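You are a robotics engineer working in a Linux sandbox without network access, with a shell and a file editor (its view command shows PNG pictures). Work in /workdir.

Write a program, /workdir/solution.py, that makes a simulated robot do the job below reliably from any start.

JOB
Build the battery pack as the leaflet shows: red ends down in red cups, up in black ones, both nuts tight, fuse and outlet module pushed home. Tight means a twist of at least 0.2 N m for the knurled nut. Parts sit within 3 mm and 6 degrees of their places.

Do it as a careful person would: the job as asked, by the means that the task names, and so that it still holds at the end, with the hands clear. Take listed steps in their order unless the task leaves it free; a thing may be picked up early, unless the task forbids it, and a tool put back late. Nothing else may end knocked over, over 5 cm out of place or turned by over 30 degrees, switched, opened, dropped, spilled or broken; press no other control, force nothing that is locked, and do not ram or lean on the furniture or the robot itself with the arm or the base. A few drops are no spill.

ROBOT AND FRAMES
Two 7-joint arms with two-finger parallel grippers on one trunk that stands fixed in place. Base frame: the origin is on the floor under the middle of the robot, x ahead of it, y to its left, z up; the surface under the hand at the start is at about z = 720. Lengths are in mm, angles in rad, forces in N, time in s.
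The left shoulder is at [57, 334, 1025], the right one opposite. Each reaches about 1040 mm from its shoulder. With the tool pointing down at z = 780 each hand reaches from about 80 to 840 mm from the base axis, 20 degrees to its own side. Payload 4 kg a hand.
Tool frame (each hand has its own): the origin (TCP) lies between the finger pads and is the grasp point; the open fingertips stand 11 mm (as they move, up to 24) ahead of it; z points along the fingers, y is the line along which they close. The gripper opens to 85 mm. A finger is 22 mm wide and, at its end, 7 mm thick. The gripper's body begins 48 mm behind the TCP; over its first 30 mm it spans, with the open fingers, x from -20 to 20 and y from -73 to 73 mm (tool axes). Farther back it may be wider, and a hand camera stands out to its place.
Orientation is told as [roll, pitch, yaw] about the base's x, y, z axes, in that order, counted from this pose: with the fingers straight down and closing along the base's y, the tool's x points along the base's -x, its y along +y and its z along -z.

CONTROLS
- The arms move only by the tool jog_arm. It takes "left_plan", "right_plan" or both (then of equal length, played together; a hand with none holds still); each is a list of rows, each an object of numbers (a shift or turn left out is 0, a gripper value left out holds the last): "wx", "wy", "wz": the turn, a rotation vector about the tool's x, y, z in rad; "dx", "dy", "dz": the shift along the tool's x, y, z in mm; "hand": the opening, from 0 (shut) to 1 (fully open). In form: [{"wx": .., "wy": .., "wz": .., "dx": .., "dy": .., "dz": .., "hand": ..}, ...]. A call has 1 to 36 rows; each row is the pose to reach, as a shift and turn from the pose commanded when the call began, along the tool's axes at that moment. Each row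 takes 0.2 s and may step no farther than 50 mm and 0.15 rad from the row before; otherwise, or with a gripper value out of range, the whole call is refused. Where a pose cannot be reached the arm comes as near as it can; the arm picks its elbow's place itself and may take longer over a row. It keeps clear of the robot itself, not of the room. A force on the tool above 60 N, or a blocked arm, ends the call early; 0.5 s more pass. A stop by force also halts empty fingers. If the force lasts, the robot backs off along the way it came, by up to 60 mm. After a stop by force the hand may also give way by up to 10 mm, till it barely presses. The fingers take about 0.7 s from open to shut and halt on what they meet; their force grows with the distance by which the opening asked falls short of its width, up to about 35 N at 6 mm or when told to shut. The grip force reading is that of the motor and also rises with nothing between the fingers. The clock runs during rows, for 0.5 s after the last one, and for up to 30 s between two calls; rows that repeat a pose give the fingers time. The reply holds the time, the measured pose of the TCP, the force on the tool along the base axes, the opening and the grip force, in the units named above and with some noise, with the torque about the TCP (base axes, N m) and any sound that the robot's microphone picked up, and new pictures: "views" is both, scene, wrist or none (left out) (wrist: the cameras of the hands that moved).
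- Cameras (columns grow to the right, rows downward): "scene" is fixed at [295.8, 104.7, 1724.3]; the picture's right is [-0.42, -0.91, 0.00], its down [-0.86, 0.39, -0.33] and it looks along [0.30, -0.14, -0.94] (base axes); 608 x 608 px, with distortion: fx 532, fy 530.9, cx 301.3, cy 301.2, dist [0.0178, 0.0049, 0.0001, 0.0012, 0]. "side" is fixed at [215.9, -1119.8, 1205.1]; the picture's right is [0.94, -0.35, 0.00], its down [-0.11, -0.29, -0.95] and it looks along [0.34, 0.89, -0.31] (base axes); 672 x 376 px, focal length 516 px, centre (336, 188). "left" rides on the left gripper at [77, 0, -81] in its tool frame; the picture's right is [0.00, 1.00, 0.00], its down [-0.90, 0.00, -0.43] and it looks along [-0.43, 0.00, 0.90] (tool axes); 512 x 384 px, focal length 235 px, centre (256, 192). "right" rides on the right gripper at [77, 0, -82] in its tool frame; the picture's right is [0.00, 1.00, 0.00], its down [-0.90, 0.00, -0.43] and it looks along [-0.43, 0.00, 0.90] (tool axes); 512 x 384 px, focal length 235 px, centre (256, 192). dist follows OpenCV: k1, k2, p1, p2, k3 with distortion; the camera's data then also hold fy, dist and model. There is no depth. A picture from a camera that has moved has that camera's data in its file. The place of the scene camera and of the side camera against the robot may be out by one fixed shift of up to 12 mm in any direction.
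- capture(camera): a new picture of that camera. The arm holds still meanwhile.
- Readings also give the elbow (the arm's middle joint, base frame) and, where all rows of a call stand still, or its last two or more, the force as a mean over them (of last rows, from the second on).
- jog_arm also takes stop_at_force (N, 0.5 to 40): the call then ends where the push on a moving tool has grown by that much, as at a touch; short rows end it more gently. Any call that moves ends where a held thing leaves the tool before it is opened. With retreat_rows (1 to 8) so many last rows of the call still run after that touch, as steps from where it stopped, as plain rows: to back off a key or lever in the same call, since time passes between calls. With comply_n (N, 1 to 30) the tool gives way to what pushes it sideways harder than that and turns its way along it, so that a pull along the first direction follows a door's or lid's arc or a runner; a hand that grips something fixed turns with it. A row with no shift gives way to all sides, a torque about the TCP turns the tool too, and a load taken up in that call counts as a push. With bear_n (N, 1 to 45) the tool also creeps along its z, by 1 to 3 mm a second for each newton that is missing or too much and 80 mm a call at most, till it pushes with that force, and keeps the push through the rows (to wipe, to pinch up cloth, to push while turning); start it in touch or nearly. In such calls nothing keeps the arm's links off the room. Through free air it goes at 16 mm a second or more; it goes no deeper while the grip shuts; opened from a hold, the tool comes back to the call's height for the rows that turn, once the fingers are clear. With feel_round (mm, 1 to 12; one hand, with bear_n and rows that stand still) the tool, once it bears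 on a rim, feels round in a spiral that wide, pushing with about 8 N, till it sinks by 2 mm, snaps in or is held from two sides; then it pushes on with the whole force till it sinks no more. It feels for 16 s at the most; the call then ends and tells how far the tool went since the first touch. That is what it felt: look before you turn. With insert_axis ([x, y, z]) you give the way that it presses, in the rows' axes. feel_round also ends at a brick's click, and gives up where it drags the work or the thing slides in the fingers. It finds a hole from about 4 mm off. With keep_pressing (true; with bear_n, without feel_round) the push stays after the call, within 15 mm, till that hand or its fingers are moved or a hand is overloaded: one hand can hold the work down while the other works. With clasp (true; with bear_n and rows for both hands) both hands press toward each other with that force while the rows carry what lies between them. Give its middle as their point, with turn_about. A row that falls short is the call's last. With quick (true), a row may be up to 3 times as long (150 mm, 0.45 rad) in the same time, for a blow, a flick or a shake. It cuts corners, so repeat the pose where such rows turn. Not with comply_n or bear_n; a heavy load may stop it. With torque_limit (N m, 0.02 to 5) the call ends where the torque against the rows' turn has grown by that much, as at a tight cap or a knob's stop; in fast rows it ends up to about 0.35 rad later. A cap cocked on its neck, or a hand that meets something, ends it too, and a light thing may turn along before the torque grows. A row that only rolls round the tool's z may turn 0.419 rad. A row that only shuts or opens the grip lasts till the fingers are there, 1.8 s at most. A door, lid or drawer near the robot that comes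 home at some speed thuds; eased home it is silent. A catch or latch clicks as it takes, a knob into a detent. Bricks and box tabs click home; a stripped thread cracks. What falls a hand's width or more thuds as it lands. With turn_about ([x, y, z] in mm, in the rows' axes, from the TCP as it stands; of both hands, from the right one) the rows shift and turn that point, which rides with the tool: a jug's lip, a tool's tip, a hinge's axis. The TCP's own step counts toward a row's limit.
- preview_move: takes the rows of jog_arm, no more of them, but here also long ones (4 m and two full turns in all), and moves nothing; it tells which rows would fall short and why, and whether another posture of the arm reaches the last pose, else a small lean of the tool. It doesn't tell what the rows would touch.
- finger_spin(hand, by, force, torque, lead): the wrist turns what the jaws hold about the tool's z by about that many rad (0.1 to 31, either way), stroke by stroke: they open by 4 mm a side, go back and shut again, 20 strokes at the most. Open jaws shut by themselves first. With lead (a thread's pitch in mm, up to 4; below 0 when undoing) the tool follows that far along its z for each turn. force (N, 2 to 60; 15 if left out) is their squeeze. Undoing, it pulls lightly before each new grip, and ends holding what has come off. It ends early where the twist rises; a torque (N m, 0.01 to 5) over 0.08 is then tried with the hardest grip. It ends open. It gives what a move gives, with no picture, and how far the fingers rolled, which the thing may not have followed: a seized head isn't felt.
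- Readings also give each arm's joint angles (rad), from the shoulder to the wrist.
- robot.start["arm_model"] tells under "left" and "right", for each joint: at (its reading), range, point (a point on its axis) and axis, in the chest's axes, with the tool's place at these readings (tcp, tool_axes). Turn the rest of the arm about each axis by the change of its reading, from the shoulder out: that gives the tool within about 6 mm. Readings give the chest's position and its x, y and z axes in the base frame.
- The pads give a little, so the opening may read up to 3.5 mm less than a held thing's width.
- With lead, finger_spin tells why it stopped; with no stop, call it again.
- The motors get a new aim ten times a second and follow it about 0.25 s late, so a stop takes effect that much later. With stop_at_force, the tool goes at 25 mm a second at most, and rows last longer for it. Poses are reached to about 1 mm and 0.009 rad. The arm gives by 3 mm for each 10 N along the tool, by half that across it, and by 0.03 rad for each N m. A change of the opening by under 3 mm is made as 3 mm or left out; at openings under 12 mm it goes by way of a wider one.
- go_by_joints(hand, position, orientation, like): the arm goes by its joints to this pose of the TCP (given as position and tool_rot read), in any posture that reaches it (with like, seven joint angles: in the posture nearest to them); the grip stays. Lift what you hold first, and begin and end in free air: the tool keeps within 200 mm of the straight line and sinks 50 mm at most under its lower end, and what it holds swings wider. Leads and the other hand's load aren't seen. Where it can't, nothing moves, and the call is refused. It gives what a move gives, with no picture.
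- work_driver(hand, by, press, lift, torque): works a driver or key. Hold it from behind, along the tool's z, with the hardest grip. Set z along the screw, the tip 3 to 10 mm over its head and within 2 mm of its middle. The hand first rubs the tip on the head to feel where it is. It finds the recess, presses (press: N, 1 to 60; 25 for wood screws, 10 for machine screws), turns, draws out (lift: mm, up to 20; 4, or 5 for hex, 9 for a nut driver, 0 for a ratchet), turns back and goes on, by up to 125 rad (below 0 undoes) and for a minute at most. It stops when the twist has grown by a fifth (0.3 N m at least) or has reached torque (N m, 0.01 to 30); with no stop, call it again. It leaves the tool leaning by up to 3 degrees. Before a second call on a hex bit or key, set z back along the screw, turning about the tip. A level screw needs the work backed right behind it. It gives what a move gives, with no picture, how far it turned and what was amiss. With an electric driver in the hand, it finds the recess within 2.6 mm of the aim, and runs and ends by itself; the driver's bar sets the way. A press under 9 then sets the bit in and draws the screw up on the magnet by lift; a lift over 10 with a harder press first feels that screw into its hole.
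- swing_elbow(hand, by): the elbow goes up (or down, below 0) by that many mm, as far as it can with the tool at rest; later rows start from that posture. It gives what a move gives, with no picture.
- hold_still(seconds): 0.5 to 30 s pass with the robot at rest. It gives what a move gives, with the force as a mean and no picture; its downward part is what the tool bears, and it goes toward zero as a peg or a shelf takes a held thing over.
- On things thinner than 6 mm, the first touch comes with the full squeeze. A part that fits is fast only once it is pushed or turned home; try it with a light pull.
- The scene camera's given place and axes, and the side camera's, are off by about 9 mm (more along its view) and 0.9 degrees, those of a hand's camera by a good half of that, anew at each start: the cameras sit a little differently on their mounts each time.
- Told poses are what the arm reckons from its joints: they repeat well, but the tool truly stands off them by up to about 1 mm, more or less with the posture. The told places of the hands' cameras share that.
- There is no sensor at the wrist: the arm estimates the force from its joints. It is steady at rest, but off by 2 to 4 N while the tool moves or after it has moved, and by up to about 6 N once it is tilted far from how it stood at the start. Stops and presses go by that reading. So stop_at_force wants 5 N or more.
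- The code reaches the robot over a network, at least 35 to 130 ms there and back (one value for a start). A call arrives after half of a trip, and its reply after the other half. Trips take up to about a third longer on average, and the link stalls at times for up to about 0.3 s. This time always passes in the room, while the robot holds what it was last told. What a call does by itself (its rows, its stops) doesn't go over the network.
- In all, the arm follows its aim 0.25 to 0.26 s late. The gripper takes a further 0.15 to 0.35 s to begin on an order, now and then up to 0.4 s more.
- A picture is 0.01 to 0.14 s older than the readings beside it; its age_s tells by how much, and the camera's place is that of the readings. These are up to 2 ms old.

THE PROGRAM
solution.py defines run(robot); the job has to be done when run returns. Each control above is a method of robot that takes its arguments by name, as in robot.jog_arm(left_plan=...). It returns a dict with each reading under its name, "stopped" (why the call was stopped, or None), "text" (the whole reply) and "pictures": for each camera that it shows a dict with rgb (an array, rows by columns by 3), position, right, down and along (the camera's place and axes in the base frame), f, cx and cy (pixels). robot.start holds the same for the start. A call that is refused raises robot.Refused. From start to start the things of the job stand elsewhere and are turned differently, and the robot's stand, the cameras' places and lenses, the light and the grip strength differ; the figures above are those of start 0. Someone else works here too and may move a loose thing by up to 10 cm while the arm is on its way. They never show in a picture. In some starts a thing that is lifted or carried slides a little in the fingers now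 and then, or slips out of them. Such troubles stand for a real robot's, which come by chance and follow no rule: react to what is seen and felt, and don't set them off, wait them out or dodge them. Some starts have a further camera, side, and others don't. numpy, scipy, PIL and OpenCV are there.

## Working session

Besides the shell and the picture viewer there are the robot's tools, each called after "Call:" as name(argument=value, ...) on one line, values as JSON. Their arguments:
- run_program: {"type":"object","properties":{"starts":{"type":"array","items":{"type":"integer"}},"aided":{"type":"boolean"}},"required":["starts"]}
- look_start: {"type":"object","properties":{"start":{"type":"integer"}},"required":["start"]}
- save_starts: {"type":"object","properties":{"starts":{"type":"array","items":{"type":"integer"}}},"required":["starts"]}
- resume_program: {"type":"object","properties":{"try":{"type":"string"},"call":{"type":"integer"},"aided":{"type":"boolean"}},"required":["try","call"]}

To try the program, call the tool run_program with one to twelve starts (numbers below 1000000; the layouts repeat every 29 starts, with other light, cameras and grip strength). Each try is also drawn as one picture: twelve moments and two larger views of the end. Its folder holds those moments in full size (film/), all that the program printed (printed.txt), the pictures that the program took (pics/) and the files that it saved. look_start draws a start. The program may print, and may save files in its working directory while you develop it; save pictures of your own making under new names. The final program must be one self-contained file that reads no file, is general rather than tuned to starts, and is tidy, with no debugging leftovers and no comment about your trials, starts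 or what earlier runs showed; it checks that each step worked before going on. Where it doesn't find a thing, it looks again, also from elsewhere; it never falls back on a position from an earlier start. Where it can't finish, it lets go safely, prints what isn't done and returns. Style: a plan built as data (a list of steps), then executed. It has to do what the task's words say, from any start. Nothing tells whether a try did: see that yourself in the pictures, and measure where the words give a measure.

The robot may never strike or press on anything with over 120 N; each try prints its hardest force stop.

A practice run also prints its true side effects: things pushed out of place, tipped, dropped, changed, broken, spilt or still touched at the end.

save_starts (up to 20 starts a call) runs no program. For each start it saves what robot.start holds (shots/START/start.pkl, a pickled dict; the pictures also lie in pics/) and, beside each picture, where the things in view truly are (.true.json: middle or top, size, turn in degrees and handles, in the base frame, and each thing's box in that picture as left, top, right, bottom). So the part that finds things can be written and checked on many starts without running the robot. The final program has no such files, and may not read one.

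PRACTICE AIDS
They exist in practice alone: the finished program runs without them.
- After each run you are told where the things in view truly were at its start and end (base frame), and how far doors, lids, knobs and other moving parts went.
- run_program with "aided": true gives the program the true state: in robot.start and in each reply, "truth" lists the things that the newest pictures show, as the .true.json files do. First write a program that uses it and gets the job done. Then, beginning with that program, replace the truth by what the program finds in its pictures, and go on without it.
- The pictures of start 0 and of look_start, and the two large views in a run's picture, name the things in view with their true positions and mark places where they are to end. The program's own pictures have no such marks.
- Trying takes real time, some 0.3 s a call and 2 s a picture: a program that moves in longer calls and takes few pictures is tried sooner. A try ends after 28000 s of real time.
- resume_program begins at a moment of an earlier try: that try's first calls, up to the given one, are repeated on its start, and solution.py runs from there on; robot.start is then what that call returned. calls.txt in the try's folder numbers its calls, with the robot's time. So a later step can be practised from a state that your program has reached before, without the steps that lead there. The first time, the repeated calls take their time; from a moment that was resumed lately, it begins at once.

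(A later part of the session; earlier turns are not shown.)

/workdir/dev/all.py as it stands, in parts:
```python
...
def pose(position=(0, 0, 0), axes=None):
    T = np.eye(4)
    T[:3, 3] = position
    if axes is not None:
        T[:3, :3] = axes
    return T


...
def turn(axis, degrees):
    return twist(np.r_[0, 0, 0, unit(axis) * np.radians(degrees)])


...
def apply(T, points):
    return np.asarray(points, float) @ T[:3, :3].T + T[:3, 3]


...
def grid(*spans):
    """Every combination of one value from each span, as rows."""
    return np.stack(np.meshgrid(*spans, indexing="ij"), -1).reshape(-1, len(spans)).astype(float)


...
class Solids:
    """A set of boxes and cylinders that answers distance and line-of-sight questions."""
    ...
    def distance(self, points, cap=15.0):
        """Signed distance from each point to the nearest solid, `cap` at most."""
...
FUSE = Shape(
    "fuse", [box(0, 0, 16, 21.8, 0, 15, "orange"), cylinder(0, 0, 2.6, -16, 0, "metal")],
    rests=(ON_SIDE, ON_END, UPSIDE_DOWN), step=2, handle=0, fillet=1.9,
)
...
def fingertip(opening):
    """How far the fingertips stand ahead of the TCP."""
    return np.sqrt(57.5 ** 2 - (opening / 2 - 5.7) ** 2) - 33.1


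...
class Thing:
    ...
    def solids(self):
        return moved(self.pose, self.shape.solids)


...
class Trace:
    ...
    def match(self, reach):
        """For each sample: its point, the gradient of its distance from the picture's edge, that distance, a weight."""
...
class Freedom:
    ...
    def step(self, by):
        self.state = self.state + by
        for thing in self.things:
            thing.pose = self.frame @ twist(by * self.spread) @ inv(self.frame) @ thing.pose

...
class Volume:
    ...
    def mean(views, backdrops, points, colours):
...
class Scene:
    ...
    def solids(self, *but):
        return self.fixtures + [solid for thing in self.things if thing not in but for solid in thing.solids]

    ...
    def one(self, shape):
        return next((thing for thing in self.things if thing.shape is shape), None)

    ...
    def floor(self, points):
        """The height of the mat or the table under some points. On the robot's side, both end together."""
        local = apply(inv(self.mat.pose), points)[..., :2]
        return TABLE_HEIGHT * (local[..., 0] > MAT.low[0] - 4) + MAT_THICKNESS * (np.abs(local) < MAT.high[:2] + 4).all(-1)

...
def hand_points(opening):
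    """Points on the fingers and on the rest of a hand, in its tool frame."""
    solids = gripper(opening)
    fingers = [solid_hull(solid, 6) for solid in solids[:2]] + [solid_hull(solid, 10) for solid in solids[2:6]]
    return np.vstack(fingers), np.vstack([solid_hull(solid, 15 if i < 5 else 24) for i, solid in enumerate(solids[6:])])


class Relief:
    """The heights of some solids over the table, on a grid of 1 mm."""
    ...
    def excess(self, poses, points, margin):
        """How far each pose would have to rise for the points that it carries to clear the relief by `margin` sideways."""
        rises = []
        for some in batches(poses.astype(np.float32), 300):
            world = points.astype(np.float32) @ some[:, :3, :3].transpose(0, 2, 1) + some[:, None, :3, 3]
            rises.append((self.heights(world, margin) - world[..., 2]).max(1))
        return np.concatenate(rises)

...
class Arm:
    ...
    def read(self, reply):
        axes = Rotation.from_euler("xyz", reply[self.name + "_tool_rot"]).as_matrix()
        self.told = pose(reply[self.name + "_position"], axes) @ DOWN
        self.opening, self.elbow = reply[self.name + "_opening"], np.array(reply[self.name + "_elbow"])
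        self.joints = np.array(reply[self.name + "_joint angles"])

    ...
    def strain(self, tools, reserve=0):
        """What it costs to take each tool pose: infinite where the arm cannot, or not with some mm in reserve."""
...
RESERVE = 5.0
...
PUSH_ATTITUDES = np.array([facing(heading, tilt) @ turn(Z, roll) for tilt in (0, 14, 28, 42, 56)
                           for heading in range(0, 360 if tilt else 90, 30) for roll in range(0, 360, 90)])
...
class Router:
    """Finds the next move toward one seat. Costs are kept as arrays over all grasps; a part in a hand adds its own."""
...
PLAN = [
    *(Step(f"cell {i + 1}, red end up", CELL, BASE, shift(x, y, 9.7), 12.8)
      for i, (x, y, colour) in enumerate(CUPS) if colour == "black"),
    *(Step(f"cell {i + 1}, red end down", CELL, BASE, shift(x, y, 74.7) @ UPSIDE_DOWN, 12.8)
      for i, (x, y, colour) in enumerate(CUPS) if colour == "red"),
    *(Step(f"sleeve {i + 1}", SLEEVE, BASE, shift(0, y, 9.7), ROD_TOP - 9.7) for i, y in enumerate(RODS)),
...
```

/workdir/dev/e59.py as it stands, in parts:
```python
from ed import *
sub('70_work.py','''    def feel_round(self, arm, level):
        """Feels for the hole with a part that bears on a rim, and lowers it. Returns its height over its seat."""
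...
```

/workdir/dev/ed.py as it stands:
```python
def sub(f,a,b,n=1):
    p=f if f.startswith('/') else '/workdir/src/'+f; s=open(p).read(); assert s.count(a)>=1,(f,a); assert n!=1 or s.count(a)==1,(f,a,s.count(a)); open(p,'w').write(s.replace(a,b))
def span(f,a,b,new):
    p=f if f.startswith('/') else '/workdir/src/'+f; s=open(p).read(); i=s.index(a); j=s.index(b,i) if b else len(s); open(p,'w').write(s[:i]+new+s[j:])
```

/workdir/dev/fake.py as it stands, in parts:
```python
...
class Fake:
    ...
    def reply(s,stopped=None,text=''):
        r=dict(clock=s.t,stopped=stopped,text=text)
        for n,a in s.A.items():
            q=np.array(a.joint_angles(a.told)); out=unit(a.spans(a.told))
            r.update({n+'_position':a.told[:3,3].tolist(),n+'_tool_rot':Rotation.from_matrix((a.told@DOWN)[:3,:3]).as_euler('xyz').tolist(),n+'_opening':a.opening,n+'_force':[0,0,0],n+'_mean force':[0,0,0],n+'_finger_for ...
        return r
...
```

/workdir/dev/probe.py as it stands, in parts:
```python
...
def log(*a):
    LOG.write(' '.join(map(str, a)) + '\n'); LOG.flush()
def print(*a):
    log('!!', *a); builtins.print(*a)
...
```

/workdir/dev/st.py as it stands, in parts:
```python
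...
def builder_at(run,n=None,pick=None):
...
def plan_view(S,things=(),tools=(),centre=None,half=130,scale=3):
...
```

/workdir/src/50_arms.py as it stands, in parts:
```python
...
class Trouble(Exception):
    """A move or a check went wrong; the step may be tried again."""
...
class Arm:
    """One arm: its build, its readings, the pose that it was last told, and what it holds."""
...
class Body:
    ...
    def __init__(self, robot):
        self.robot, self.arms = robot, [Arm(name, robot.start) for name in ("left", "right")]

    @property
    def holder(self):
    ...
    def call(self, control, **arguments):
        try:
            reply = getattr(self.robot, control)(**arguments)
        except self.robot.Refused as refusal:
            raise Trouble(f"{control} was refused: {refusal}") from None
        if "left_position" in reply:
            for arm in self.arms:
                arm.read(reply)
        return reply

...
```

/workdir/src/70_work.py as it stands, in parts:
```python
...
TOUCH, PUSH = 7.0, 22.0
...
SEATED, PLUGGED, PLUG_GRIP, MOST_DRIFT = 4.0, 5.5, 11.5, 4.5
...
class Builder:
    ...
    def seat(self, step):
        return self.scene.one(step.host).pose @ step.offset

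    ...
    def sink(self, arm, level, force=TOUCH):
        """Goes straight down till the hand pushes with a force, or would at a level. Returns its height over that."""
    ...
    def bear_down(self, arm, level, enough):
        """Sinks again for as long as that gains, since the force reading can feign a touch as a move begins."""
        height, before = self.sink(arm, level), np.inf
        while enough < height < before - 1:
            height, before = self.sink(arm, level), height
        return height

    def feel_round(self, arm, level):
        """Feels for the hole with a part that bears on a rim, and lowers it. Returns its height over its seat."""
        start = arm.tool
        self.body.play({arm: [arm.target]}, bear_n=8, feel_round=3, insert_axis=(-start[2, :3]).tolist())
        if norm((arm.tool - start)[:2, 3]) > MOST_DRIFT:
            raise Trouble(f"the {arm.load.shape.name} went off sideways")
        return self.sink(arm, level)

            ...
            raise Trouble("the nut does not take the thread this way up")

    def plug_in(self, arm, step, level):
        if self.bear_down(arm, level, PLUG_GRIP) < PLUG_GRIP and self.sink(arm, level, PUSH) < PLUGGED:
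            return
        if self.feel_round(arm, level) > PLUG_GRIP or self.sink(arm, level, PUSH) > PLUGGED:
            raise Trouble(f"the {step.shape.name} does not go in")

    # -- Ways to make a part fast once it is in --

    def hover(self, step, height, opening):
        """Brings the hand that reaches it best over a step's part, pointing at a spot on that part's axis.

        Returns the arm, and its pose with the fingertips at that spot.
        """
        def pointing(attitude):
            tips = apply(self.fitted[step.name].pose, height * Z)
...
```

```bash
cd /workdir; python - <<'EOF'
import re,glob,collections,numpy as np
rows=[]
for f in sorted(glob.glob('runs/024_*/log.txt')):
    L=open(f).read().split('\n')
    for i,l in enumerate(L):
        m=re.match(r'\s+v(\d+) (load|EXAM) (.*) merit ([\d.]+) off (\[.*?\]) ?(far ([\d.]+) (\[.*\]))?',l)
        if m:
            d=float(m[7])-float(m[4]) if m[6] else 0
            nxt=[x for x in L[i+1:i+3] if x.startswith('!!')]
            rows.append((f[9:17],m[1],m[2],m[3],float(m[4]),d,m[5],m[8],nxt))
print(collections.Counter(r[3] for r in rows if r[2]=='load'))
for r in rows:
    if r[5]>0.055 or r[2]=='EXAM': print(r[0],'v'+r[1],r[2],r[3],'%.2f +%.2f'%(r[4],r[5]),r[6],r[7],r[8] or '')
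EOF
```

```text
Counter({'cell': 289, 'sleeve': 61, 'nut': 61, 'board': 46, 'fuse': 44, 'holder': 41, 'red link': 38, 'outlet': 38, 'black link': 31, 'blue link': 31})
start108 v40 load cell 0.49 +0.08 [0.22 0.11 0.1  0.06] [-3.09  0.05  3.78  1.83] 
start108 v41 load cell 0.50 +0.11 [ 0.16  0.54  0.05 -0.03] [-0.05  0.03  1.03  5.22] 
start108 v42 load cell 0.49 +0.11 [ 0.1   0.59  0.04 -0.08] [-0.76  0.14  1.84  5.  ] 
start108 v50 load cell 0.40 +0.08 [-0.39  0.22 -0.12  0.22] [-2.41  0.2   3.63  3.94] 
start108 v57 load cell 0.48 +0.11 [-0.14  0.2  -0.04  0.3 ] [-1.89  0.19  2.67  2.88] 
start108 v60 load cell 0.69 +0.08 [0.12 0.08 0.19 0.76] [-1.69  0.14  2.29 -0.8 ] 
start108 v144 load outlet 0.66 +0.06 [0.33 0.2  0.04 0.11] [ 1.26  0.21 -1.21  3.58] 
start108 v145 load outlet 0.58 +0.06 [ 0.2   0.21 -0.02  0.04] [ 1.61  0.22 -1.65  3.67] 
start108 v146 load outlet 0.59 +0.07 [ 0.2   0.21 -0.03  0.04] [ 1.47  0.21 -1.52  3.31] 
start117 v38 load cell 0.29 +0.13 [0.05 0.3  0.02 0.11] [-1.82  0.29  3.29  3.5 ] ['!! cell 3, red end down: the cell may have slid in the fingers']
start117 v41 EXAM cell 0.56 +0.01 [-0.08 -0.21 -0.07  0.14] [-0.09 -0.2  -0.26  0.26] 
start117 v43 load cell 0.30 +0.11 [ 0.   -0.1   0.01  0.03] [-0.89  0.36  2.31  4.25] 
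start117 v44 load cell 0.33 +0.13 [-0.03 -0.2   0.   -0.06] [1.08 0.14 0.26 7.08] 
start117 v46 load cell 0.30 +0.17 [-0.04  0.28 -0.01  0.04] [0.13 0.23 1.51 7.49] 
start117 v47 load cell 0.27 +0.20 [-0.   -0.2   0.01  0.03] [0.95 0.18 0.41 6.57] 
start117 v55 load cell 0.31 +0.10 [ 0.09  0.14  0.02 -0.2 ] [-0.91  0.25  3.56  5.31] 
start117 v57 load cell 0.26 +0.06 [ 0.08 -0.03  0.02 -0.24] [-0.9   0.18  3.52  5.28] 
start117 v64 load cell 0.44 +0.06 [-0.26  0.02 -0.09  0.23] [-0.11 -0.06  1.45  6.08] 
start117 v105 load sleeve 0.49 +0.13 [ 0.1   0.37  0.02 -0.01] [  7.4    0.38   4.39 -12.24] ['!! sleeve 2: the sleeve may have slid in the fingers']
start117 v108 EXAM sleeve 0.56 +0.00 [ 0.07  0.37 -0.08 -0.09] [ 0.49  0.34 -0.72 -0.25] 
start117 v126 load black link 0.67 +0.12 [ 0.12 -0.04  0.08  0.08] [-2.9   0.04  4.43 -1.57] 
start117 v163 load fuse 0.58 +0.20 [ 0.22  0.13  0.07 -0.03] [-6.45  0.33 10.38  1.22] ['!! fuse: the fuse may have slid in the fingers']
start117 v166 EXAM fuse 0.51 +0.02 [ 0.05  0.19 -0.01 -0.01] [ 0.35  0.14 -0.39 -0.66] 
start117 v176 load outlet 0.43 +0.06 [-0.28 -0.23 -0.02 -0.07] [-1.55 -0.03  1.35 -0.27] 
start117 v178 load outlet 0.44 +0.07 [-0.33 -0.21 -0.03 -0.08] [-1.52 -0.04  1.3  -0.21] 
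start117 v179 load outlet 0.42 +0.11 [-0.29  0.17 -0.01 -0.1 ] [-1.72  0.12  1.61 -0.73] 
start117 v180 load outlet 0.43 +0.06 [-0.27 -0.18 -0.03 -0.06] [-0.85  0.06  0.68 -3.75] 
start118 v47 load cell 0.50 +0.06 [-0.06  0.06 -0.03 -0.05] [-3.64  0.43  4.12  2.05] 
start118 v55 load cell 0.28 +0.12 [-0.16  0.14 -0.04 -0.01] [ 3.68  0.48 -3.79  3.55] 
start118 v56 load cell 0.30 +0.13 [-0.15  0.12 -0.03  0.02] [ 2.83  0.5  -2.8   3.3 ] ['!! cell 4, red end down: the cell may have slid in the fingers']
start118 v59 EXAM cell 0.60 +0.01 [-0.13 -0.18 -0.04  0.02] [ 1.05 -0.17 -0.16 -1.19] 
start118 v72 load cell 0.18 +0.17 [ 0.14 -0.13  0.04  0.04] [-1.99 -0.05 12.05 -1.57] ['!! cell 8, red end down: the cell may have slid in the fingers']
start118 v75 EXAM cell 0.36 +0.33 [-0.16 -0.09 -0.03 -0.9 ] [-2.04 -0.07 11.98 -1.94] 
start118 v97 load red link 0.44 +0.30 [0.7  0.03 0.23 0.03] [ -4.8    0.04   9.83 -14.35] ['!! red link: the red link may have slid in the fingers']
start118 v100 EXAM red link 0.62 +0.08 [ 0.56 -0.06  0.49 -0.38] [-0.18  0.02  2.   -1.4 ] 
start118 v101 load red link 0.56 +0.15 [-0.07 -0.05  0.06  0.16] [ -4.38   0.17   8.11 -12.71] 
start118 v102 load red link 0.54 +0.20 [-0.12  0.02  0.03  0.1 ] [ -4.31   0.18   7.89 -12.26] 
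start118 v145 load nut 0.50 +0.16 [0.26 0.04 0.07 0.03] [ -3.01   0.27   6.46 -17.53] ['!! nut 2: the nut may have slid in the fingers']
start118 v148 EXAM nut 0.53 +-0.01 [ 0.12 -0.34 -0.1   0.13] [ 0.38 -0.19 -0.42  2.38] 
start80/ v41 load cell 0.34 +0.09 [-0.02 -0.09 -0.03  0.14] [-1.48 -0.46  1.01  2.14] 
start80/ v70 load sleeve 0.53 +0.20 [-0.16 -0.44 -0.02 -0.08] [-0.91 -0.47  1.87 -0.76] ['!! sleeve 2: the sleeve may have slid in the fingers']
start80/ v73 EXAM sleeve 0.65 +-0.01 [-0.2  -0.12  0.25 -0.03] [-0.69 -0.1   1.71  0.13] 
start80/ v74 load sleeve 0.54 +0.07 [ 0.11 -0.02  0.03  0.02] [-0.27 -0.04  1.17  0.12] 
start80/ v75 load sleeve 0.46 +0.08 [ 0.19 -0.03  0.04  0.04] [-0.07 -0.02  1.02  0.34] 
start80/ v76 load sleeve 0.46 +0.08 [0.14 0.01 0.04 0.02] [-0.08  0.01  1.04  0.35] 
start80/ v92 load black link 0.56 +0.06 [ 0.14 -0.08  0.11  0.2 ] [-2.86 -0.27  3.48 -1.29] 
start80/ v106 load board 0.67 +0.06 [-0.03 -0.03  0.14 -0.23] [-0.64 -0.14  0.92 -0.5 ] 
start80/ v142 load fuse 0.62 +0.12 [ 0.48 -0.05  0.12  0.19] [-1.34 -0.07  2.03  7.46] 
start80/ v143 load fuse 0.59 +0.08 [ 0.33 -0.04  0.08  0.08] [ 0.19 -0.08  0.04  6.1 ] 
start81/ v37 load cell 0.37 +0.08 [-0.22  0.34 -0.1   0.19] [-1.42  0.15  3.1   4.86] 
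start81/ v38 load cell 0.35 +0.11 [-0.23  0.36 -0.1   0.17] [-0.86  0.16  2.46  4.83] 
start81/ v45 load cell 0.43 +0.11 [-0.04 -0.15  0.    0.13] [-2.05 -0.15  2.3   2.96] 
start81/ v52 load cell 0.47 +0.06 [ 0.08 -0.06  0.04 -0.09] [-1.27 -0.02  1.52  3.56] 
start81/ v137 load outlet 0.40 +0.16 [-0.35  0.07 -0.1  -0.11] [ 1.82  0.15 -4.14 -0.67] ['!! outlet module: the outlet may have slid in the fingers']
start81/ v140 EXAM outlet 0.56 +0.00 [-0.32  0.12 -0.23  0.02] [-1.16  0.04 -1.54  0.21] 
start81/ v141 load outlet 0.40 +0.13 [-0.13 -0.09 -0.05  0.3 ] [ 1.58  0.05 -3.26 -0.8 ] 
start81/ v142 load outlet 0.39 +0.14 [-0.15 -0.2  -0.06  0.32] [ 1.67  0.05 -3.37 -0.76] 
start81/ v143 load outlet 0.39 +0.14 [-0.15 -0.11 -0.06  0.33] [ 2.16  0.01 -3.95 -0.62] 
start82/ v45 load cell 0.26 +0.13 [-0.4   0.06 -0.11 -0.04] [-2.29  0.03  4.19  5.43] ['!! cell 4, red end down: the cell may have slid in the fingers']
start82/ v48 EXAM cell 0.66 +0.00 [-0.44 -0.02  0.03 -0.43] [-1.02 -0.    0.63 -0.25] 
start82/ v50 load cell 0.33 +0.09 [-0.23  0.03 -0.07  0.06] [-1.16  0.15  3.24  5.79] 
start82/ v51 load cell 0.34 +0.09 [-0.22  0.05 -0.07  0.07] [-1.23  0.18  3.32  5.71] 
start82/ v52 load cell 0.31 +0.12 [-0.26 -0.   -0.07 -0.06] [-2.01  0.1   4.16  5.16] 
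start82/ v53 load cell 0.30 +0.10 [-0.24 -0.02 -0.07  0.02] [-1.27  0.07  3.18  5.21] 
start82/ v91 load red link 0.63 +0.14 [0.07 0.05 0.07 0.07] [-2.59  0.07  4.7  -8.69] ['!! red link: the red link may have slid in the fingers']
start82/ v94 EXAM red link 0.62 +0.01 [ 0.15  0.2  -0.07 -0.27] [ 0.49  0.19 -0.41 -1.56] 
start82/ v95 load red link 0.59 +0.18 [-0.05 -0.02  0.03  0.08] [-2.65  0.11  4.58 -8.95] 
start82/ v96 load red link 0.57 +0.20 [-0.05 -0.02  0.02  0.04] [-2.5  -0.02  4.25 -8.34] 
start82/ v97 load red link 0.55 +0.20 [-0.05 -0.03  0.03  0.04] [-2.53  0.05  4.43 -8.98] 
start82/ v98 load red link 0.58 +0.21 [-0.05  0.01  0.03  0.03] [-2.6   0.07  4.55 -9.01] 
start82/ v99 load red link 0.56 +0.22 [-0.06 -0.02  0.02  0.03] [-2.54  0.04  4.46 -9.  ] 
start82/ v135 load fuse 0.60 +0.20 [0.32 0.07 0.08 0.16] [-0.36  0.04  2.31 -3.87] ['!! fuse: the fuse may have slid in the fingers']
start82/ v138 EXAM fuse 0.62 +0.00 [ 0.49  0.04  0.31 -0.28] [ 0.1  -0.02  1.06 -0.51] 
start82/ v139 load fuse 0.34 +0.46 [-0.03  0.03 -0.01 -0.02] [-1.84  0.1   7.22  3.93] ['!! fuse: the fuse may have slid in the fingers']
start82/ v142 EXAM fuse 0.23 +0.36 [-0.18 -0.05  0.08  0.  ] [-0.16  0.04  3.6  -0.42] 
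start82/ v143 load fuse 0.61 +0.13 [ 0.05 -0.15  0.03  0.08] [-2.69  0.18  4.53  3.34] 
start82/ v146 load fuse 0.23 +0.62 [ 0.09 -0.    0.02  0.03] [ 3.11  0.   -0.99 -4.11] ['!! fuse: the fuse may have slid in the fingers']
start82/ v149 EXAM fuse 0.52 +0.17 [-0.19  0.01  0.15 -0.51] [ 0.76  0.14  1.72 -1.81] 
start82/ v150 load fuse 0.79 +0.06 [ 0.01  0.   -0.   -0.06] [ 1.01  0.   -0.43 -2.7 ] 
start82/ v151 load fuse 0.67 +0.14 [-0.02 -0.   -0.02 -0.07] [ 2.33  0.   -2.63 -2.92] 
start83/ v37 load cell 0.34 +0.06 [ 0.1  -0.33  0.02  0.21] [-3.61  0.12  4.22  2.26] 
start83/ v49 load cell 0.34 +0.06 [ 0.18 -0.08  0.02  0.03] [ 1.92  0.03 -1.99  0.62] 
start83/ v111 load board 0.60 +0.06 [ 0.1  -0.01  0.35 -0.21] [-0.64  0.12  1.53 -0.65] 
start83/ v112 load board 0.60 +0.07 [ 0.13 -0.02  0.34 -0.21] [-0.65  0.11  1.54 -0.66] 
start83/ v136 load fuse 0.66 +0.07 [ 0.01  0.05 -0.    0.11] [-0.85  0.06  0.8   4.12] 
start83/ v141 load outlet 0.56 +0.09 [0.57 0.03 0.06 0.18] [ 1.44  0.09 -0.88  2.98] 
start83/ v142 load outlet 0.56 +0.12 [ 0.23  0.15 -0.04  0.23] [ 1.65  0.08 -1.51  2.15] 
start83/ v143 load outlet 0.56 +0.10 [ 0.21  0.12 -0.05  0.2 ] [ 1.6   0.07 -1.49  2.22] 
start83/ v144 load outlet 0.59 +0.12 [ 0.24  0.17 -0.04  0.21] [ 1.66  0.08 -1.51  2.01] 
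start84/ v15 load cell 0.57 +0.09 [ 0.38 -0.04  0.09  0.11] [ 3.18 -0.13 -3.61 -0.55] 
start84/ v16 load cell 0.54 +0.08 [0.4  0.11 0.1  0.1 ] [ 3.07 -0.1  -3.24 -0.36] 
start84/ v37 load cell 0.33 +0.15 [-0.1   0.5  -0.04  0.3 ] [-1.33  0.26  2.98  5.01] ['!! cell 3, red end down: the cell may have slid in the fingers']
start84/ v40 EXAM cell 0.60 +0.01 [-0.23  0.02 -0.05  0.3 ] [-0.41  0.01 -0.02  0.49] 
start84/ v42 load cell 0.42 +0.09 [-0.08  0.43 -0.04  0.18] [ 1.88  0.03 -1.62  3.37] 
start84/ v52 load cell 0.29 +0.07 [-0.14  0.16 -0.03 -0.2 ] [-0.67  0.12  2.63  4.62] 
start84/ v55 load cell 0.32 +0.07 [-0.07  0.17 -0.03  0.02] [-1.1   0.12  2.43  2.2 ] 
start84/ v134 load fuse 0.66 +0.16 [-0.24 -0.2  -0.08 -0.16] [ 0.19 -0.21 -1.05 -3.88] ['!! fuse: the fuse may have slid in the fingers']
start84/ v137 EXAM fuse 0.57 +0.01 [-0.17 -0.03 -0.16 -0.01] [ 0.12 -0.07 -0.82 -0.69] 
start84/ v138 load fuse 0.65 +0.16 [-0.14 -0.2  -0.04 -0.17] [-0.02 -0.19 -0.43 -3.65] 
start84/ v141 load fuse 0.61 +0.19 [ 0.   -0.   -0.02 -0.01] [-0.27  0.   -1.04  3.16] ['!! fuse: the fuse may have slid in the fingers']
start84/ v144 EXAM fuse 0.56 +0.04 [ 0.18  0.09 -0.13 -0.11] [ 1.03  0.12 -0.83 -1.37] 
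start84/ v145 load fuse 0.57 +0.19 [-0.01  0.   -0.02 -0.06] [ 0.05  0.   -1.57  2.87] 
start84/ v146 load fuse 0.61 +0.15 [-0.04  0.   -0.03 -0.04] [ 0.33 -0.   -2.    2.95] 
start84/ v147 load fuse 0.61 +0.15 [-0.02  0.   -0.02 -0.06] [ 0.42  0.   -2.01  2.69] 
start84/ v148 load fuse 0.64 +0.13 [-0.01  0.   -0.02 -0.07] [-1.11  0.    0.2   2.49] 
start84/ v149 load fuse 0.62 +0.15 [-0.02  0.   -0.02 -0.07] [-1.05  0.   -0.01  2.68] 
start84/ v155 load outlet 0.68 +0.06 [-0.49  0.11 -0.34 -0.06] [ 0.54  0.07 -1.7   0.75] 
start84/ v158 load outlet 0.66 +0.07 [-0.49  0.11 -0.35 -0.05] [ 0.52  0.05 -1.69  0.62] 
start85/ v38 load cell 0.51 +0.06 [-0.   -0.02 -0.04  0.46] [-2.81 -0.02  4.04  1.73] 
start85/ v126 load fuse 0.63 +0.12 [ 0.31 -0.03  0.13 -0.01] [-7.31 -0.01  8.66  8.38] 
start85/ v128 load fuse 0.63 +0.08 [ 0.33  0.03  0.13 -0.  ] [-2.89 -0.1   4.45 -1.47] 
start85/ v134 load outlet 0.60 +0.07 [ 0.06  0.15 -0.09 -0.  ] [ 0.83  0.16 -0.97  0.63] 
start86/ v14 load cell 0.60 +0.06 [ 0.12 -0.01  0.02 -0.12] [ 1.88 -0.04 -2.33 -0.69] 
start86/ v15 load cell 0.55 +0.07 [0.24 0.27 0.04 0.09] [ 3.82  0.18 -4.96 -0.65] 
start86/ v48 load cell 0.47 +0.06 [-0.17  0.16 -0.02  0.17] [-2.96 -0.    3.5   1.58] 
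start86/ v49 load cell 0.30 +0.06 [-0.1   0.2   0.   -0.07] [-1.03  0.13  1.96  5.7 ] 
start86/ v56 load cell 0.46 +0.08 [-0.    0.04 -0.01  0.13] [-0.61 -0.06  2.08  2.8 ] 
start86/ v57 load cell 0.43 +0.08 [ 0.02  0.   -0.01  0.21] [-0.44 -0.04  2.12  3.43] 
start86/ v58 load cell 0.42 +0.08 [ 0.03 -0.02 -0.    0.18] [ 1.72 -0.11 -0.35 -0.55] 
start86/ v103 load black link 0.73 +0.08 [ 0.33 -0.04  0.17  0.08] [-1.86 -0.12  3.35 -1.38] 
start86/ v142 load fuse 0.67 +0.06 [ 0.32 -0.12  0.12  0.04] [-3.47 -0.18  5.65  0.28] 
start86/ v148 load outlet 0.66 +0.08 [ 0.19 -0.12 -0.06 -0.11] [ 1.19 -0.1  -1.05 -0.5 ] 
start86/ v149 load outlet 0.64 +0.10 [ 0.16 -0.14 -0.07 -0.05] [ 1.21 -0.1  -1.09 -0.45] 
start86/ v150 load outlet 0.65 +0.10 [ 0.17 -0.11 -0.06 -0.06] [ 1.09 -0.11 -0.94 -0.5 ] 
```

```bash
cd /workdir; python - <<'EOF'
import re,glob,collections,numpy as np
for f in sorted(glob.glob('runs/019_*/log.txt')+glob.glob('runs/02[04]_*/log.txt')):
    T=open(f).read()
    if 'STEP fuse' not in T: continue
    out=''
    for l in T[T.index('STEP fuse'):].split('\n'):
        if l.startswith('STEP'): out+=' | '+l[5:9]
        if 'MOVE deliver' in l:
            z=[float(x) for x in re.search(r' z \[([^]]*)\]',l)[1].split()]; out+=' D%.0f'%np.degrees(np.arccos(-z[2]))
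        m=re.search(r"'stop_at_force': ([\d.]+)",l)
        if m: F=float(m[1])
        if 'feel_round' in l: out+=' FR'
        m=re.search(r"'heard': '(.*?)'",l)
        if m: out+=' <%s>'%m[1]
        m=re.search(r'sink h ([-\d.]+)',l)
        if m: out+=' %.0f:%s'%(F,m[1])
        if l.startswith('!!'): out+=' !!'
    print(f[5:17],out[:250])
EOF
```

```text
019_start61/  | fuse D45 7:7.1 <snap> 22:-0.0 7:1.4 30:1.3 | outl D0 !! D0 7:8.7 <snap> 22:1.1 7:1.6 30:1.4
019_start62/  | fuse D45 !! D45 7:6.6 <snap> 22:-0.1 7:1.6 30:1.7 | outl D0 !! D0 7:10.5 22:9.6 FR 7:5.8 <snap> 22:0.0 7:2.2 30:2.0
019_start63/  | fuse D46 !! <thud> !! !! D0 !! D0 7:7.4 <snap> 22:1.1 7:1.5 30:1.2 | outl D0 <thud> !! D0 7:7.7 <snap> 22:1.0 7:1.7 30:1.6
019_start64/  | fuse D60 !! D56 !! D56 7:9.6 <snap> 22:0.7 7:1.8 30:1.6 | outl D0 !! D0 7:10.6 22:9.8 FR 7:4.1 <snap> 22:1.6 7:1.8 30:1.7
019_start65/  | fuse D45 7:17.4 FR 7:7.3 <snap> 22:0.1 7:2.1 30:1.9 | outl D0 7:7.6 <snap> 22:0.8 7:1.7 30:1.6
019_start66/  | fuse D45 !! D46 7:11.0 <snap> 22:0.8 7:1.1 30:1.1 | outl D0 !! D0 7:8.1 <snap> 22:0.6 7:2.0 30:1.9
019_start67/  | fuse D60 7:5.6 <snap> 22:0.2 7:1.3 30:1.2 | outl D0 7:7.6 <snap> 22:1.0 7:1.8 30:1.8
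019_start68/  | fuse !! D16 7:5.9 <snap> 22:-0.2 7:2.3 30:2.4 | outl D0 7:8.5 <snap> 22:1.6 7:2.1 30:1.7
019_start69/  | fuse D45 !! D42 7:8.0 <snap> 22:0.6 7:1.7 30:1.7 | outl D0 7:7.8 <snap> 22:0.9 7:1.8 30:1.7
019_start70/  | fuse !! D30 !! D33 7:15.8 FR 7:5.7 <snap> 22:0.7 7:1.5 30:1.4 | outl D0 7:8.0 <snap> 22:1.3 7:2.0 30:1.8
020_start71/  | fuse D46 !! D41 !! D42 7:6.2 <snap> 22:-0.8 7:2.1 30:2.1 | outl D22 !! D22 7:9.3 <snap> 22:1.8 7:2.7 30:2.8
020_start72/  | fuse !! D30 !! D33 7:15.0 FR 7:9.5 <snap> 22:0.1 7:1.4 30:1.4 | outl D0 7:8.4 <snap> 22:1.3 7:1.8 30:1.6
020_start73/  | fuse D30 7:9.4 <snap> 22:0.0 7:2.1 30:2.3 | outl D8 7:7.9 <snap> 22:1.2 7:2.0 30:2.0
020_start74/  | fuse 7:-0.1 D45 !! D49 !! D49 7:17.3 FR 7:11.3 22:11.0 !! D50 7:16.8 FR 7:14.7 !! 7:21.3 D45 7:13.1 FR 7:6.3 <snap> 22:1.1 7:1.3 30:1.4 | outl D0 7:7.8 <snap> 22:1.3 7:1.4 30:1.4
020_start75/  | fuse D11 7:15.8 FR 7:5.7 <snap> 22:-0.1 7:1.6 30:1.7 | outl D0 7:8.3 <snap> 22:1.4 7:1.1 30:1.3
020_start76/  | fuse 7:0.0 D31 7:15.4 FR 7:6.5 <snap> 22:1.1 7:1.5 30:1.4 | outl D0 7:8.3 <snap> 22:1.1 7:1.5 30:1.4
020_start77/  | fuse !! 7:-0.1 7:0.7 !! D57 7:9.5 22:6.7 FR <snap> 7:3.0 22:2.7 7:1.9 30:1.8 | outl D0 !! D0 7:7.3 <snap> 22:0.6 7:2.1 30:2.1
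020_start78/  | fuse 7:-0.3 D45 7:6.0 <snap> 22:0.1 7:1.2 30:1.1 | outl D0 !! D0 7:7.5 <snap> 22:0.8 7:1.4 30:1.3
020_start87/  | fuse D45 7:15.7 FR 7:5.7 <snap> 22:-0.0 7:1.5 30:1.2 | outl D0 7:7.8 <snap> 22:0.9 7:1.6 30:1.6
020_start88/  | fuse 7:0.7 D45 !! D46 7:17.1 FR 7:7.3 <snap> 22:2.3 7:1.6 30:1.6 | outl !! !! !! !! !! !! !! !! !! !!
020_start89/  | fuse !! D22 !! D32 !! D32 7:17.5 FR 7:12.4 !! D23 7:17.2 FR 7:11.5 22:7.9 !! 7:20.0 7:-0.3 D30 7:6.3 <snap> 22:1.0 7:2.1 30:2.1 | outl D30 !! D32 7:10.1 <snap> 22:0.9 7:1.4 30:1.2
024_start108  | fuse 7:-0.3 D30 7:11.9 FR 7:5.5 <snap> 22:-0.2 7:0.4 30:0.1 | outl D0 7:7.3 <snap> 22:0.7 7:0.4 30:0.3
024_start117  | fuse 7:2.0 D45 !! D45 7:16.5 FR 7:5.7 <snap> 22:0.0 7:1.4 30:1.2 | outl D38 7:9.2 22:6.4 FR 7:4.9 <snap> 22:0.6 7:1.1 30:1.1
024_start118  | fuse 7:-0.1 D45 7:5.4 <snap> 22:-0.3 7:1.3 30:1.1 | outl 7:1.9 D8 7:7.7 <snap> 22:0.9 7:0.8 30:0.7
024_start80/  | fuse <thud> !! D45 7:17.8 FR 7:-1.6 22:-2.9 <thud> !! !! !! !! !! !! !! !! !! !! !! !! !! !! !!
024_start81/  | fuse 7:0.1 D45 7:5.4 <snap> 22:-0.0 7:0.7 30:0.6 | outl D38 !! D38 7:6.0 <snap> 22:-0.2 7:0.5 30:0.5
024_start82/  | fuse !! !! D22 !! D23 7:8.9 <snap> 22:-0.4 7:1.1 30:0.7 | outl 7:-0.2 D16 7:7.1 <snap> 22:0.0 7:1.1 30:0.8
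024_start83/  | fuse 7:-0.4 D45 7:15.8 FR 7:6.1 <snap> 22:0.4 7:1.4 30:1.4 | outl D0 7:7.7 <snap> 22:1.1 7:1.1 30:0.8
024_start84/  | fuse !! D22 !! D22 7:13.1 FR 7:3.7 <snap> 22:-1.6 7:0.8 30:0.7 | outl D8 7:7.6 <snap> 22:0.7 7:0.5 30:0.4
024_start85/  | fuse D30 7:16.1 FR 7:6.4 <snap> 22:-0.1 7:0.0 30:0.1 | outl D0 7:7.3 <snap> 22:0.9 7:-0.0 30:0.1
024_start86/  | fuse D45 7:10.0 <snap> 22:0.3 7:1.0 30:0.7 | outl D8 7:6.9 <snap> 22:0.7 7:0.6 30:0.6
```

```bash
cd /workdir/dev; cat > e60.py <<'EOF'
from ed import *
span('70_work.py','    def plug_in(self','    # -- Ways to make a part fast','''    def plug_in(self, arm, step, level):
        def pushed(height):
            return self.sink(arm, level, PUSH) if height < PLUG_GRIP else height

        self.body.heard = ""
        height = pushed(self.bear_down(arm, level, PLUG_GRIP))
        if "snap" not in self.body.heard and height > PLUGGED:
            height = pushed(self.feel_round(arm, level))
        if "snap" not in self.body.heard and not -1 < height < PLUGGED:
            raise Trouble(f"the {step.shape.name} does not go in")

''')
sub('50_arms.py','''        self.robot, self.arms = robot, [Arm(name, robot.start) for name in ("left", "right")]
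''','''        self.robot, self.arms = robot, [Arm(name, robot.start) for name in ("left", "right")]
        self.heard = ""
''')
sub('50_arms.py','''        if "left_position" in reply:
''','''        self.heard += reply.get("heard") or ""
        if "left_position" in reply:
''')
EOF
python e60.py; grep -h -o "'heard': [^}]*" ../runs/02*/log.txt | sort | uniq -c; cat lib.py
cat > t61.py <<'EOF'
from st import *
b=builder_at('024_start80',600); S=b.scene; step=PLAN[-2]
f=S.one(FUSE); print(f.pose.round(2), f.askew, S.pack[0].pose.round(2), S.mat.pose.round(2))
cv2.imwrite('/workdir/v/m.jpg',plan_view(S,[f],centre=(800,-80),half=150))
EOF
python t61.py
```

```text
     39 'heard': 'snap'
      5 'heard': 'thud'
import sys,pickle,glob,json,time
sys.path.insert(0,'/workdir/dev')
from sheet import sheet
exec(compile(''.join(open(f).read() for f in sorted(glob.glob('/workdir/src/*.py'))),'/workdir/dev/all.py','exec'))
open('/workdir/dev/all.py','w').write(''.join(open(f).read() for f in sorted(glob.glob('/workdir/src/*.py'))))
np.set_printoptions(precision=2,suppress=True,linewidth=220)
R0=np.diag([-1.,1,-1])
def toolpose(rd,h): return pose(rd[h+'_position'],Rotation.from_euler('xyz',rd[h+'_tool_rot']).as_matrix()@R0)
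def campose(p): return pose(p['position'],Rotation.from_matrix(np.c_[p['right'],p['down'],p['along']]).as_matrix())
def load(run,tags=None):
    L=[p for p in pickle.load(open(f'/workdir/runs/{run}/log.pkl','rb')) if p['cam'] in('left','right') and (tags is None or p['tag'] in tags)]
    M={}; V=[]
    for p in L:
        h=p['cam']; t=toolpose(p['read'],h)
        if h not in M: M[h]=Mount(inv(t)@campose(p)); M[h].told=M[h].pose
        v=View(p,M[h],t,p['read'][h+'_opening']); v.rgb=p['rgb']; v.name=h; v.tag=p['tag']; V.append(v)
    return V,M
def truth(s):
    out=[]
    for c in('scene','side','left','right'):
        for t in json.load(open(f'/workdir/shots/{s}/pics/000_{c}.true.json'))['things']:
            if not any(t['centre']==o['centre'] for o in out): out.append(t)
    return out
def draw(view,traces,scale=2,crop=False,mask=False,pad=20):
    im=cv2.resize(view.rgb,None,fx=scale,fy=scale,interpolation=cv2.INTER_CUBIC); U=[]
    if mask: m=cv2.resize(view.free,None,fx=scale,fy=scale,interpolation=cv2.INTER_NEAREST); im[cv2.Canny(m*255,50,100)>0]=(0,255,255)
    for t in traces:
        if t.view is not view: continue
        u=(t.laid()[1]+.5)*scale-.5; U.append(u)
        for q in u:
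            x,y=int(round(q[0])),int(round(q[1]))
            if x>0 and y>0: im[y:y+1+(scale>2),x:x+1+(scale>2)]=(255,0,255)
    if crop and U and len(np.vstack(U)):
        u=np.vstack(U); lo=np.maximum(u.min(0)-pad,0).astype(int); hi=(u.max(0)+pad).astype(int); im=im[lo[1]:hi[1],lo[0]:hi[0]]
    return im
[[ -0.     0.2   -0.98 790.34]
 [ -0.    -0.98  -0.2  -94.38]
 [ -1.     0.     0.   740.  ]
 [  0.     0.     0.     1.  ]] False [[  1.     0.01   0.   719.35]
 [ -0.01   1.    -0.   -91.56]
 [ -0.     0.     1.   732.  ]
 [  0.     0.     0.     1.  ]] [[  1.     0.    -0.   659.74]
 [ -0.     1.    -0.   -91.01]
 [  0.     0.     1.   720.  ]
 [  0.     0.     0.     1.  ]]
```

View /workdir/v/m.jpg

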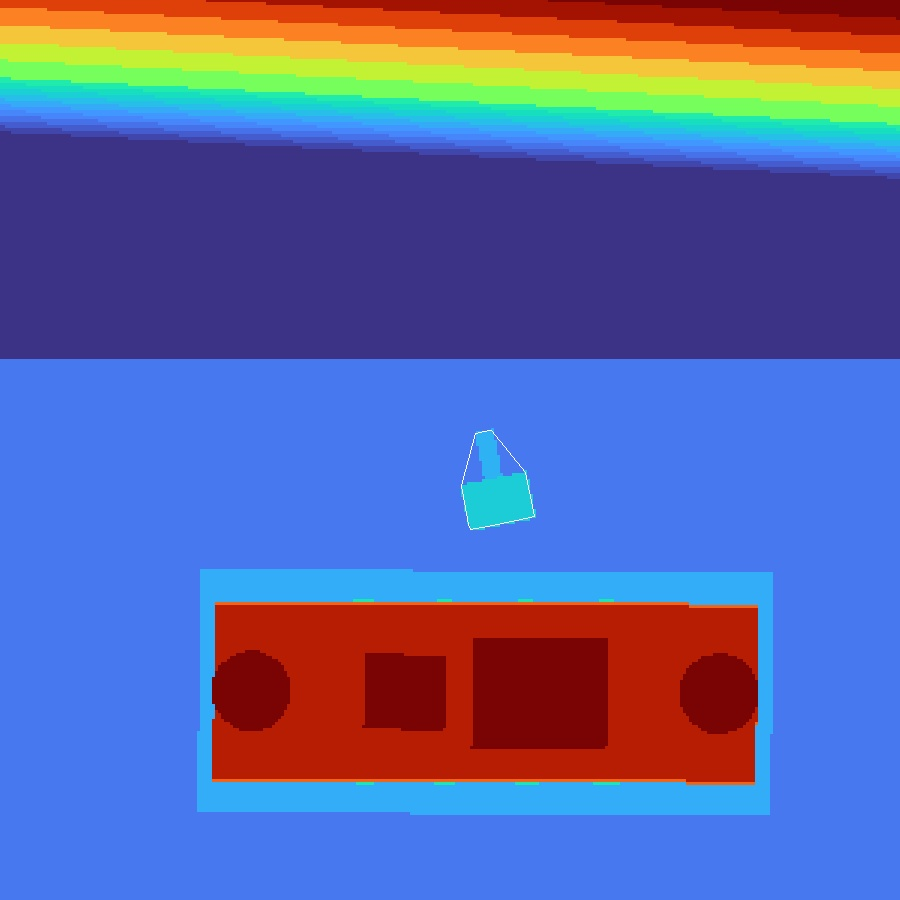

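```bash
cd /workdir/dev; cat > t61.py <<'EOF'
from st import *
b=builder_at('024_start80',600); S=b.scene; step=PLAN[-2]
f=S.one(FUSE); R=Router(b.body,S,step,b.seat(step),[])
thing=f
hull, own, others = apply(thing.pose, thing.shape.hull), Solids(thing.solids), Solids(S.solids(thing))
hull, relief = hull[hull[:, 2] > hull[:, 2].min() + 2.5], Relief(others.items)
for heading, length in itertools.product(range(0, 360, 20), (42,18)):
    way = turn(Z, heading)[:3, 0]
    ahead = [others.distance(hull + share * length * way).min() for share in (0, 0.3, 0.6, 1)]
    floors = S.floor(thing.middle + np.outer([0, length, length + 70], way))
    if min(ahead) < min(ahead[0], 0) - 1.5 or floors[0] != floors[1] or not floors[2]: continue
    spots = hull - 2.5 * way
    spots = spots[(own.distance(spots) > 1.1) & (np.abs((spots - thing.middle) @ np.cross(Z, way)) < 3 + thing.shape.radius / 6)]
    spots=spots[::1 + len(spots) // 25]
    corners = grid([-11, 0, 11], [-7.5, 0, 7.5], [fingertip(0)]) @ PUSH_ATTITUDES[:, :3, :3].transpose(0, 2, 1)
    leading = np.array([rows[rows @ (way - Z) > (rows @ (way - Z)).max() - 1].mean(0) for rows in corners])
    tools = np.repeat(PUSH_ATTITUDES, len(spots), 0)
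    tools[:, :3, 3] = (spots - leading[:, None]).reshape(-1, 3)
    fingers, body = hand_points(0)
    costs = np.array([arm.strain(tools, RESERVE) + arm.strain(pose(length * way + 30 * Z) @ tools, RESERVE) for arm in b.body.arms])
    ok=np.isfinite(costs).any(0); t=tools[ok]
    if not len(t): print(heading,length,'unreachable'); continue
    e=[np.max([relief.excess(pose(s*length*way)@t,p,m) for s in (0,.5,1)],0) for p,m in ((fingers,1),(body,5),(body,1))]
    g=e[0]<-1
    i=np.where(g,e[1],999).argmin()
    print(heading,length,len(spots),ok.sum(),g.sum(),'best body excess %.1f %.1f'%(e[1][i],e[2][g].min() if g.any() else 99),t[i][:3,2],t[i][:3,0])
EOF
python t61.py
```

```text
0 42 25 1484 0 best body excess 57.6 99.0 [ 0.24  0.   -0.97] [0.97 0.   0.24]
0 18 25 1804 4 best body excess 63.6 63.6 [ 0.    0.67 -0.74] [1. 0. 0.]
20 42 21 1208 0 best body excess 57.6 99.0 [ 0.24  0.   -0.97] [0.97 0.   0.24]
20 18 21 1531 8 best body excess 63.6 63.6 [ 0.    0.67 -0.74] [1. 0. 0.]
40 42 22 1346 63 best body excess 45.6 35.0 [ 0.41 -0.23 -0.88] [ 0.76 -0.44  0.47]
40 18 22 1599 89 best body excess 33.2 13.7 [ 0.24  0.   -0.97] [0.97 0.   0.24]
60 42 23 1443 453 best body excess 34.8 23.1 [ 0.24  0.   -0.97] [0.97 0.   0.24]
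60 18 23 1666 564 best body excess 23.7 23.1 [ 0.    0.67 -0.74] [1. 0. 0.]
80 42 18 1107 906 best body excess 1.7 1.7 [ 0.24  0.   -0.97] [0.97 0.   0.24]
80 18 18 1236 1005 best body excess 1.7 1.7 [ 0.24  0.   -0.97] [0.97 0.   0.24]
100 42 22 1428 1055 best body excess 5.9 0.4 [ 0.24  0.   -0.97] [0.97 0.   0.24]
100 18 22 1479 1300 best body excess 0.4 0.4 [ 0.24  0.   -0.97] [0.97 0.   0.24]
120 18 15 977 850 best body excess 0.4 0.4 [ 0.24  0.   -0.97] [0.97 0.   0.24]
140 18 24 1555 1087 best body excess 0.4 0.4 [ 0.24  0.   -0.97] [0.97 0.   0.24]
220 18 20 1162 788 best body excess 0.4 0.4 [ 0.24  0.   -0.97] [0.97 0.   0.24]
240 18 19 1220 968 best body excess 0.4 0.4 [ 0.24  0.   -0.97] [0.97 0.   0.24]
260 42 16 1022 730 best body excess 0.4 0.4 [ 0.24  0.   -0.97] [0.97 0.   0.24]
260 18 16 1042 908 best body excess 0.4 0.4 [ 0.24  0.   -0.97] [0.97 0.   0.24]
280 42 22 1411 1140 best body excess 4.9 4.9 [ 0.21  0.12 -0.97] [0.84 0.49 0.24]
280 18 22 1538 1229 best body excess 7.2 3.9 [ 0.24  0.   -0.97] [0.97 0.   0.24]
300 42 19 1114 631 best body excess 5.3 4.9 [ 0.21  0.12 -0.97] [0.84 0.49 0.24]
300 18 19 1286 739 best body excess 5.3 4.9 [ 0.21  0.12 -0.97] [0.84 0.49 0.24]
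320 42 19 1094 244 best body excess 43.6 23.1 [ 0.41  0.23 -0.88] [0.76 0.44 0.47]
320 18 19 1300 281 best body excess 39.8 23.1 [ 0.12  0.21 -0.97] [0.49 0.84 0.24]
340 42 20 1156 73 best body excess 43.3 31.7 [ 0.24  0.   -0.97] [0.97 0.   0.24]
340 18 20 1417 92 best body excess 34.8 23.1 [ 0.24  0.   -0.97] [0.97 0.   0.24]
```

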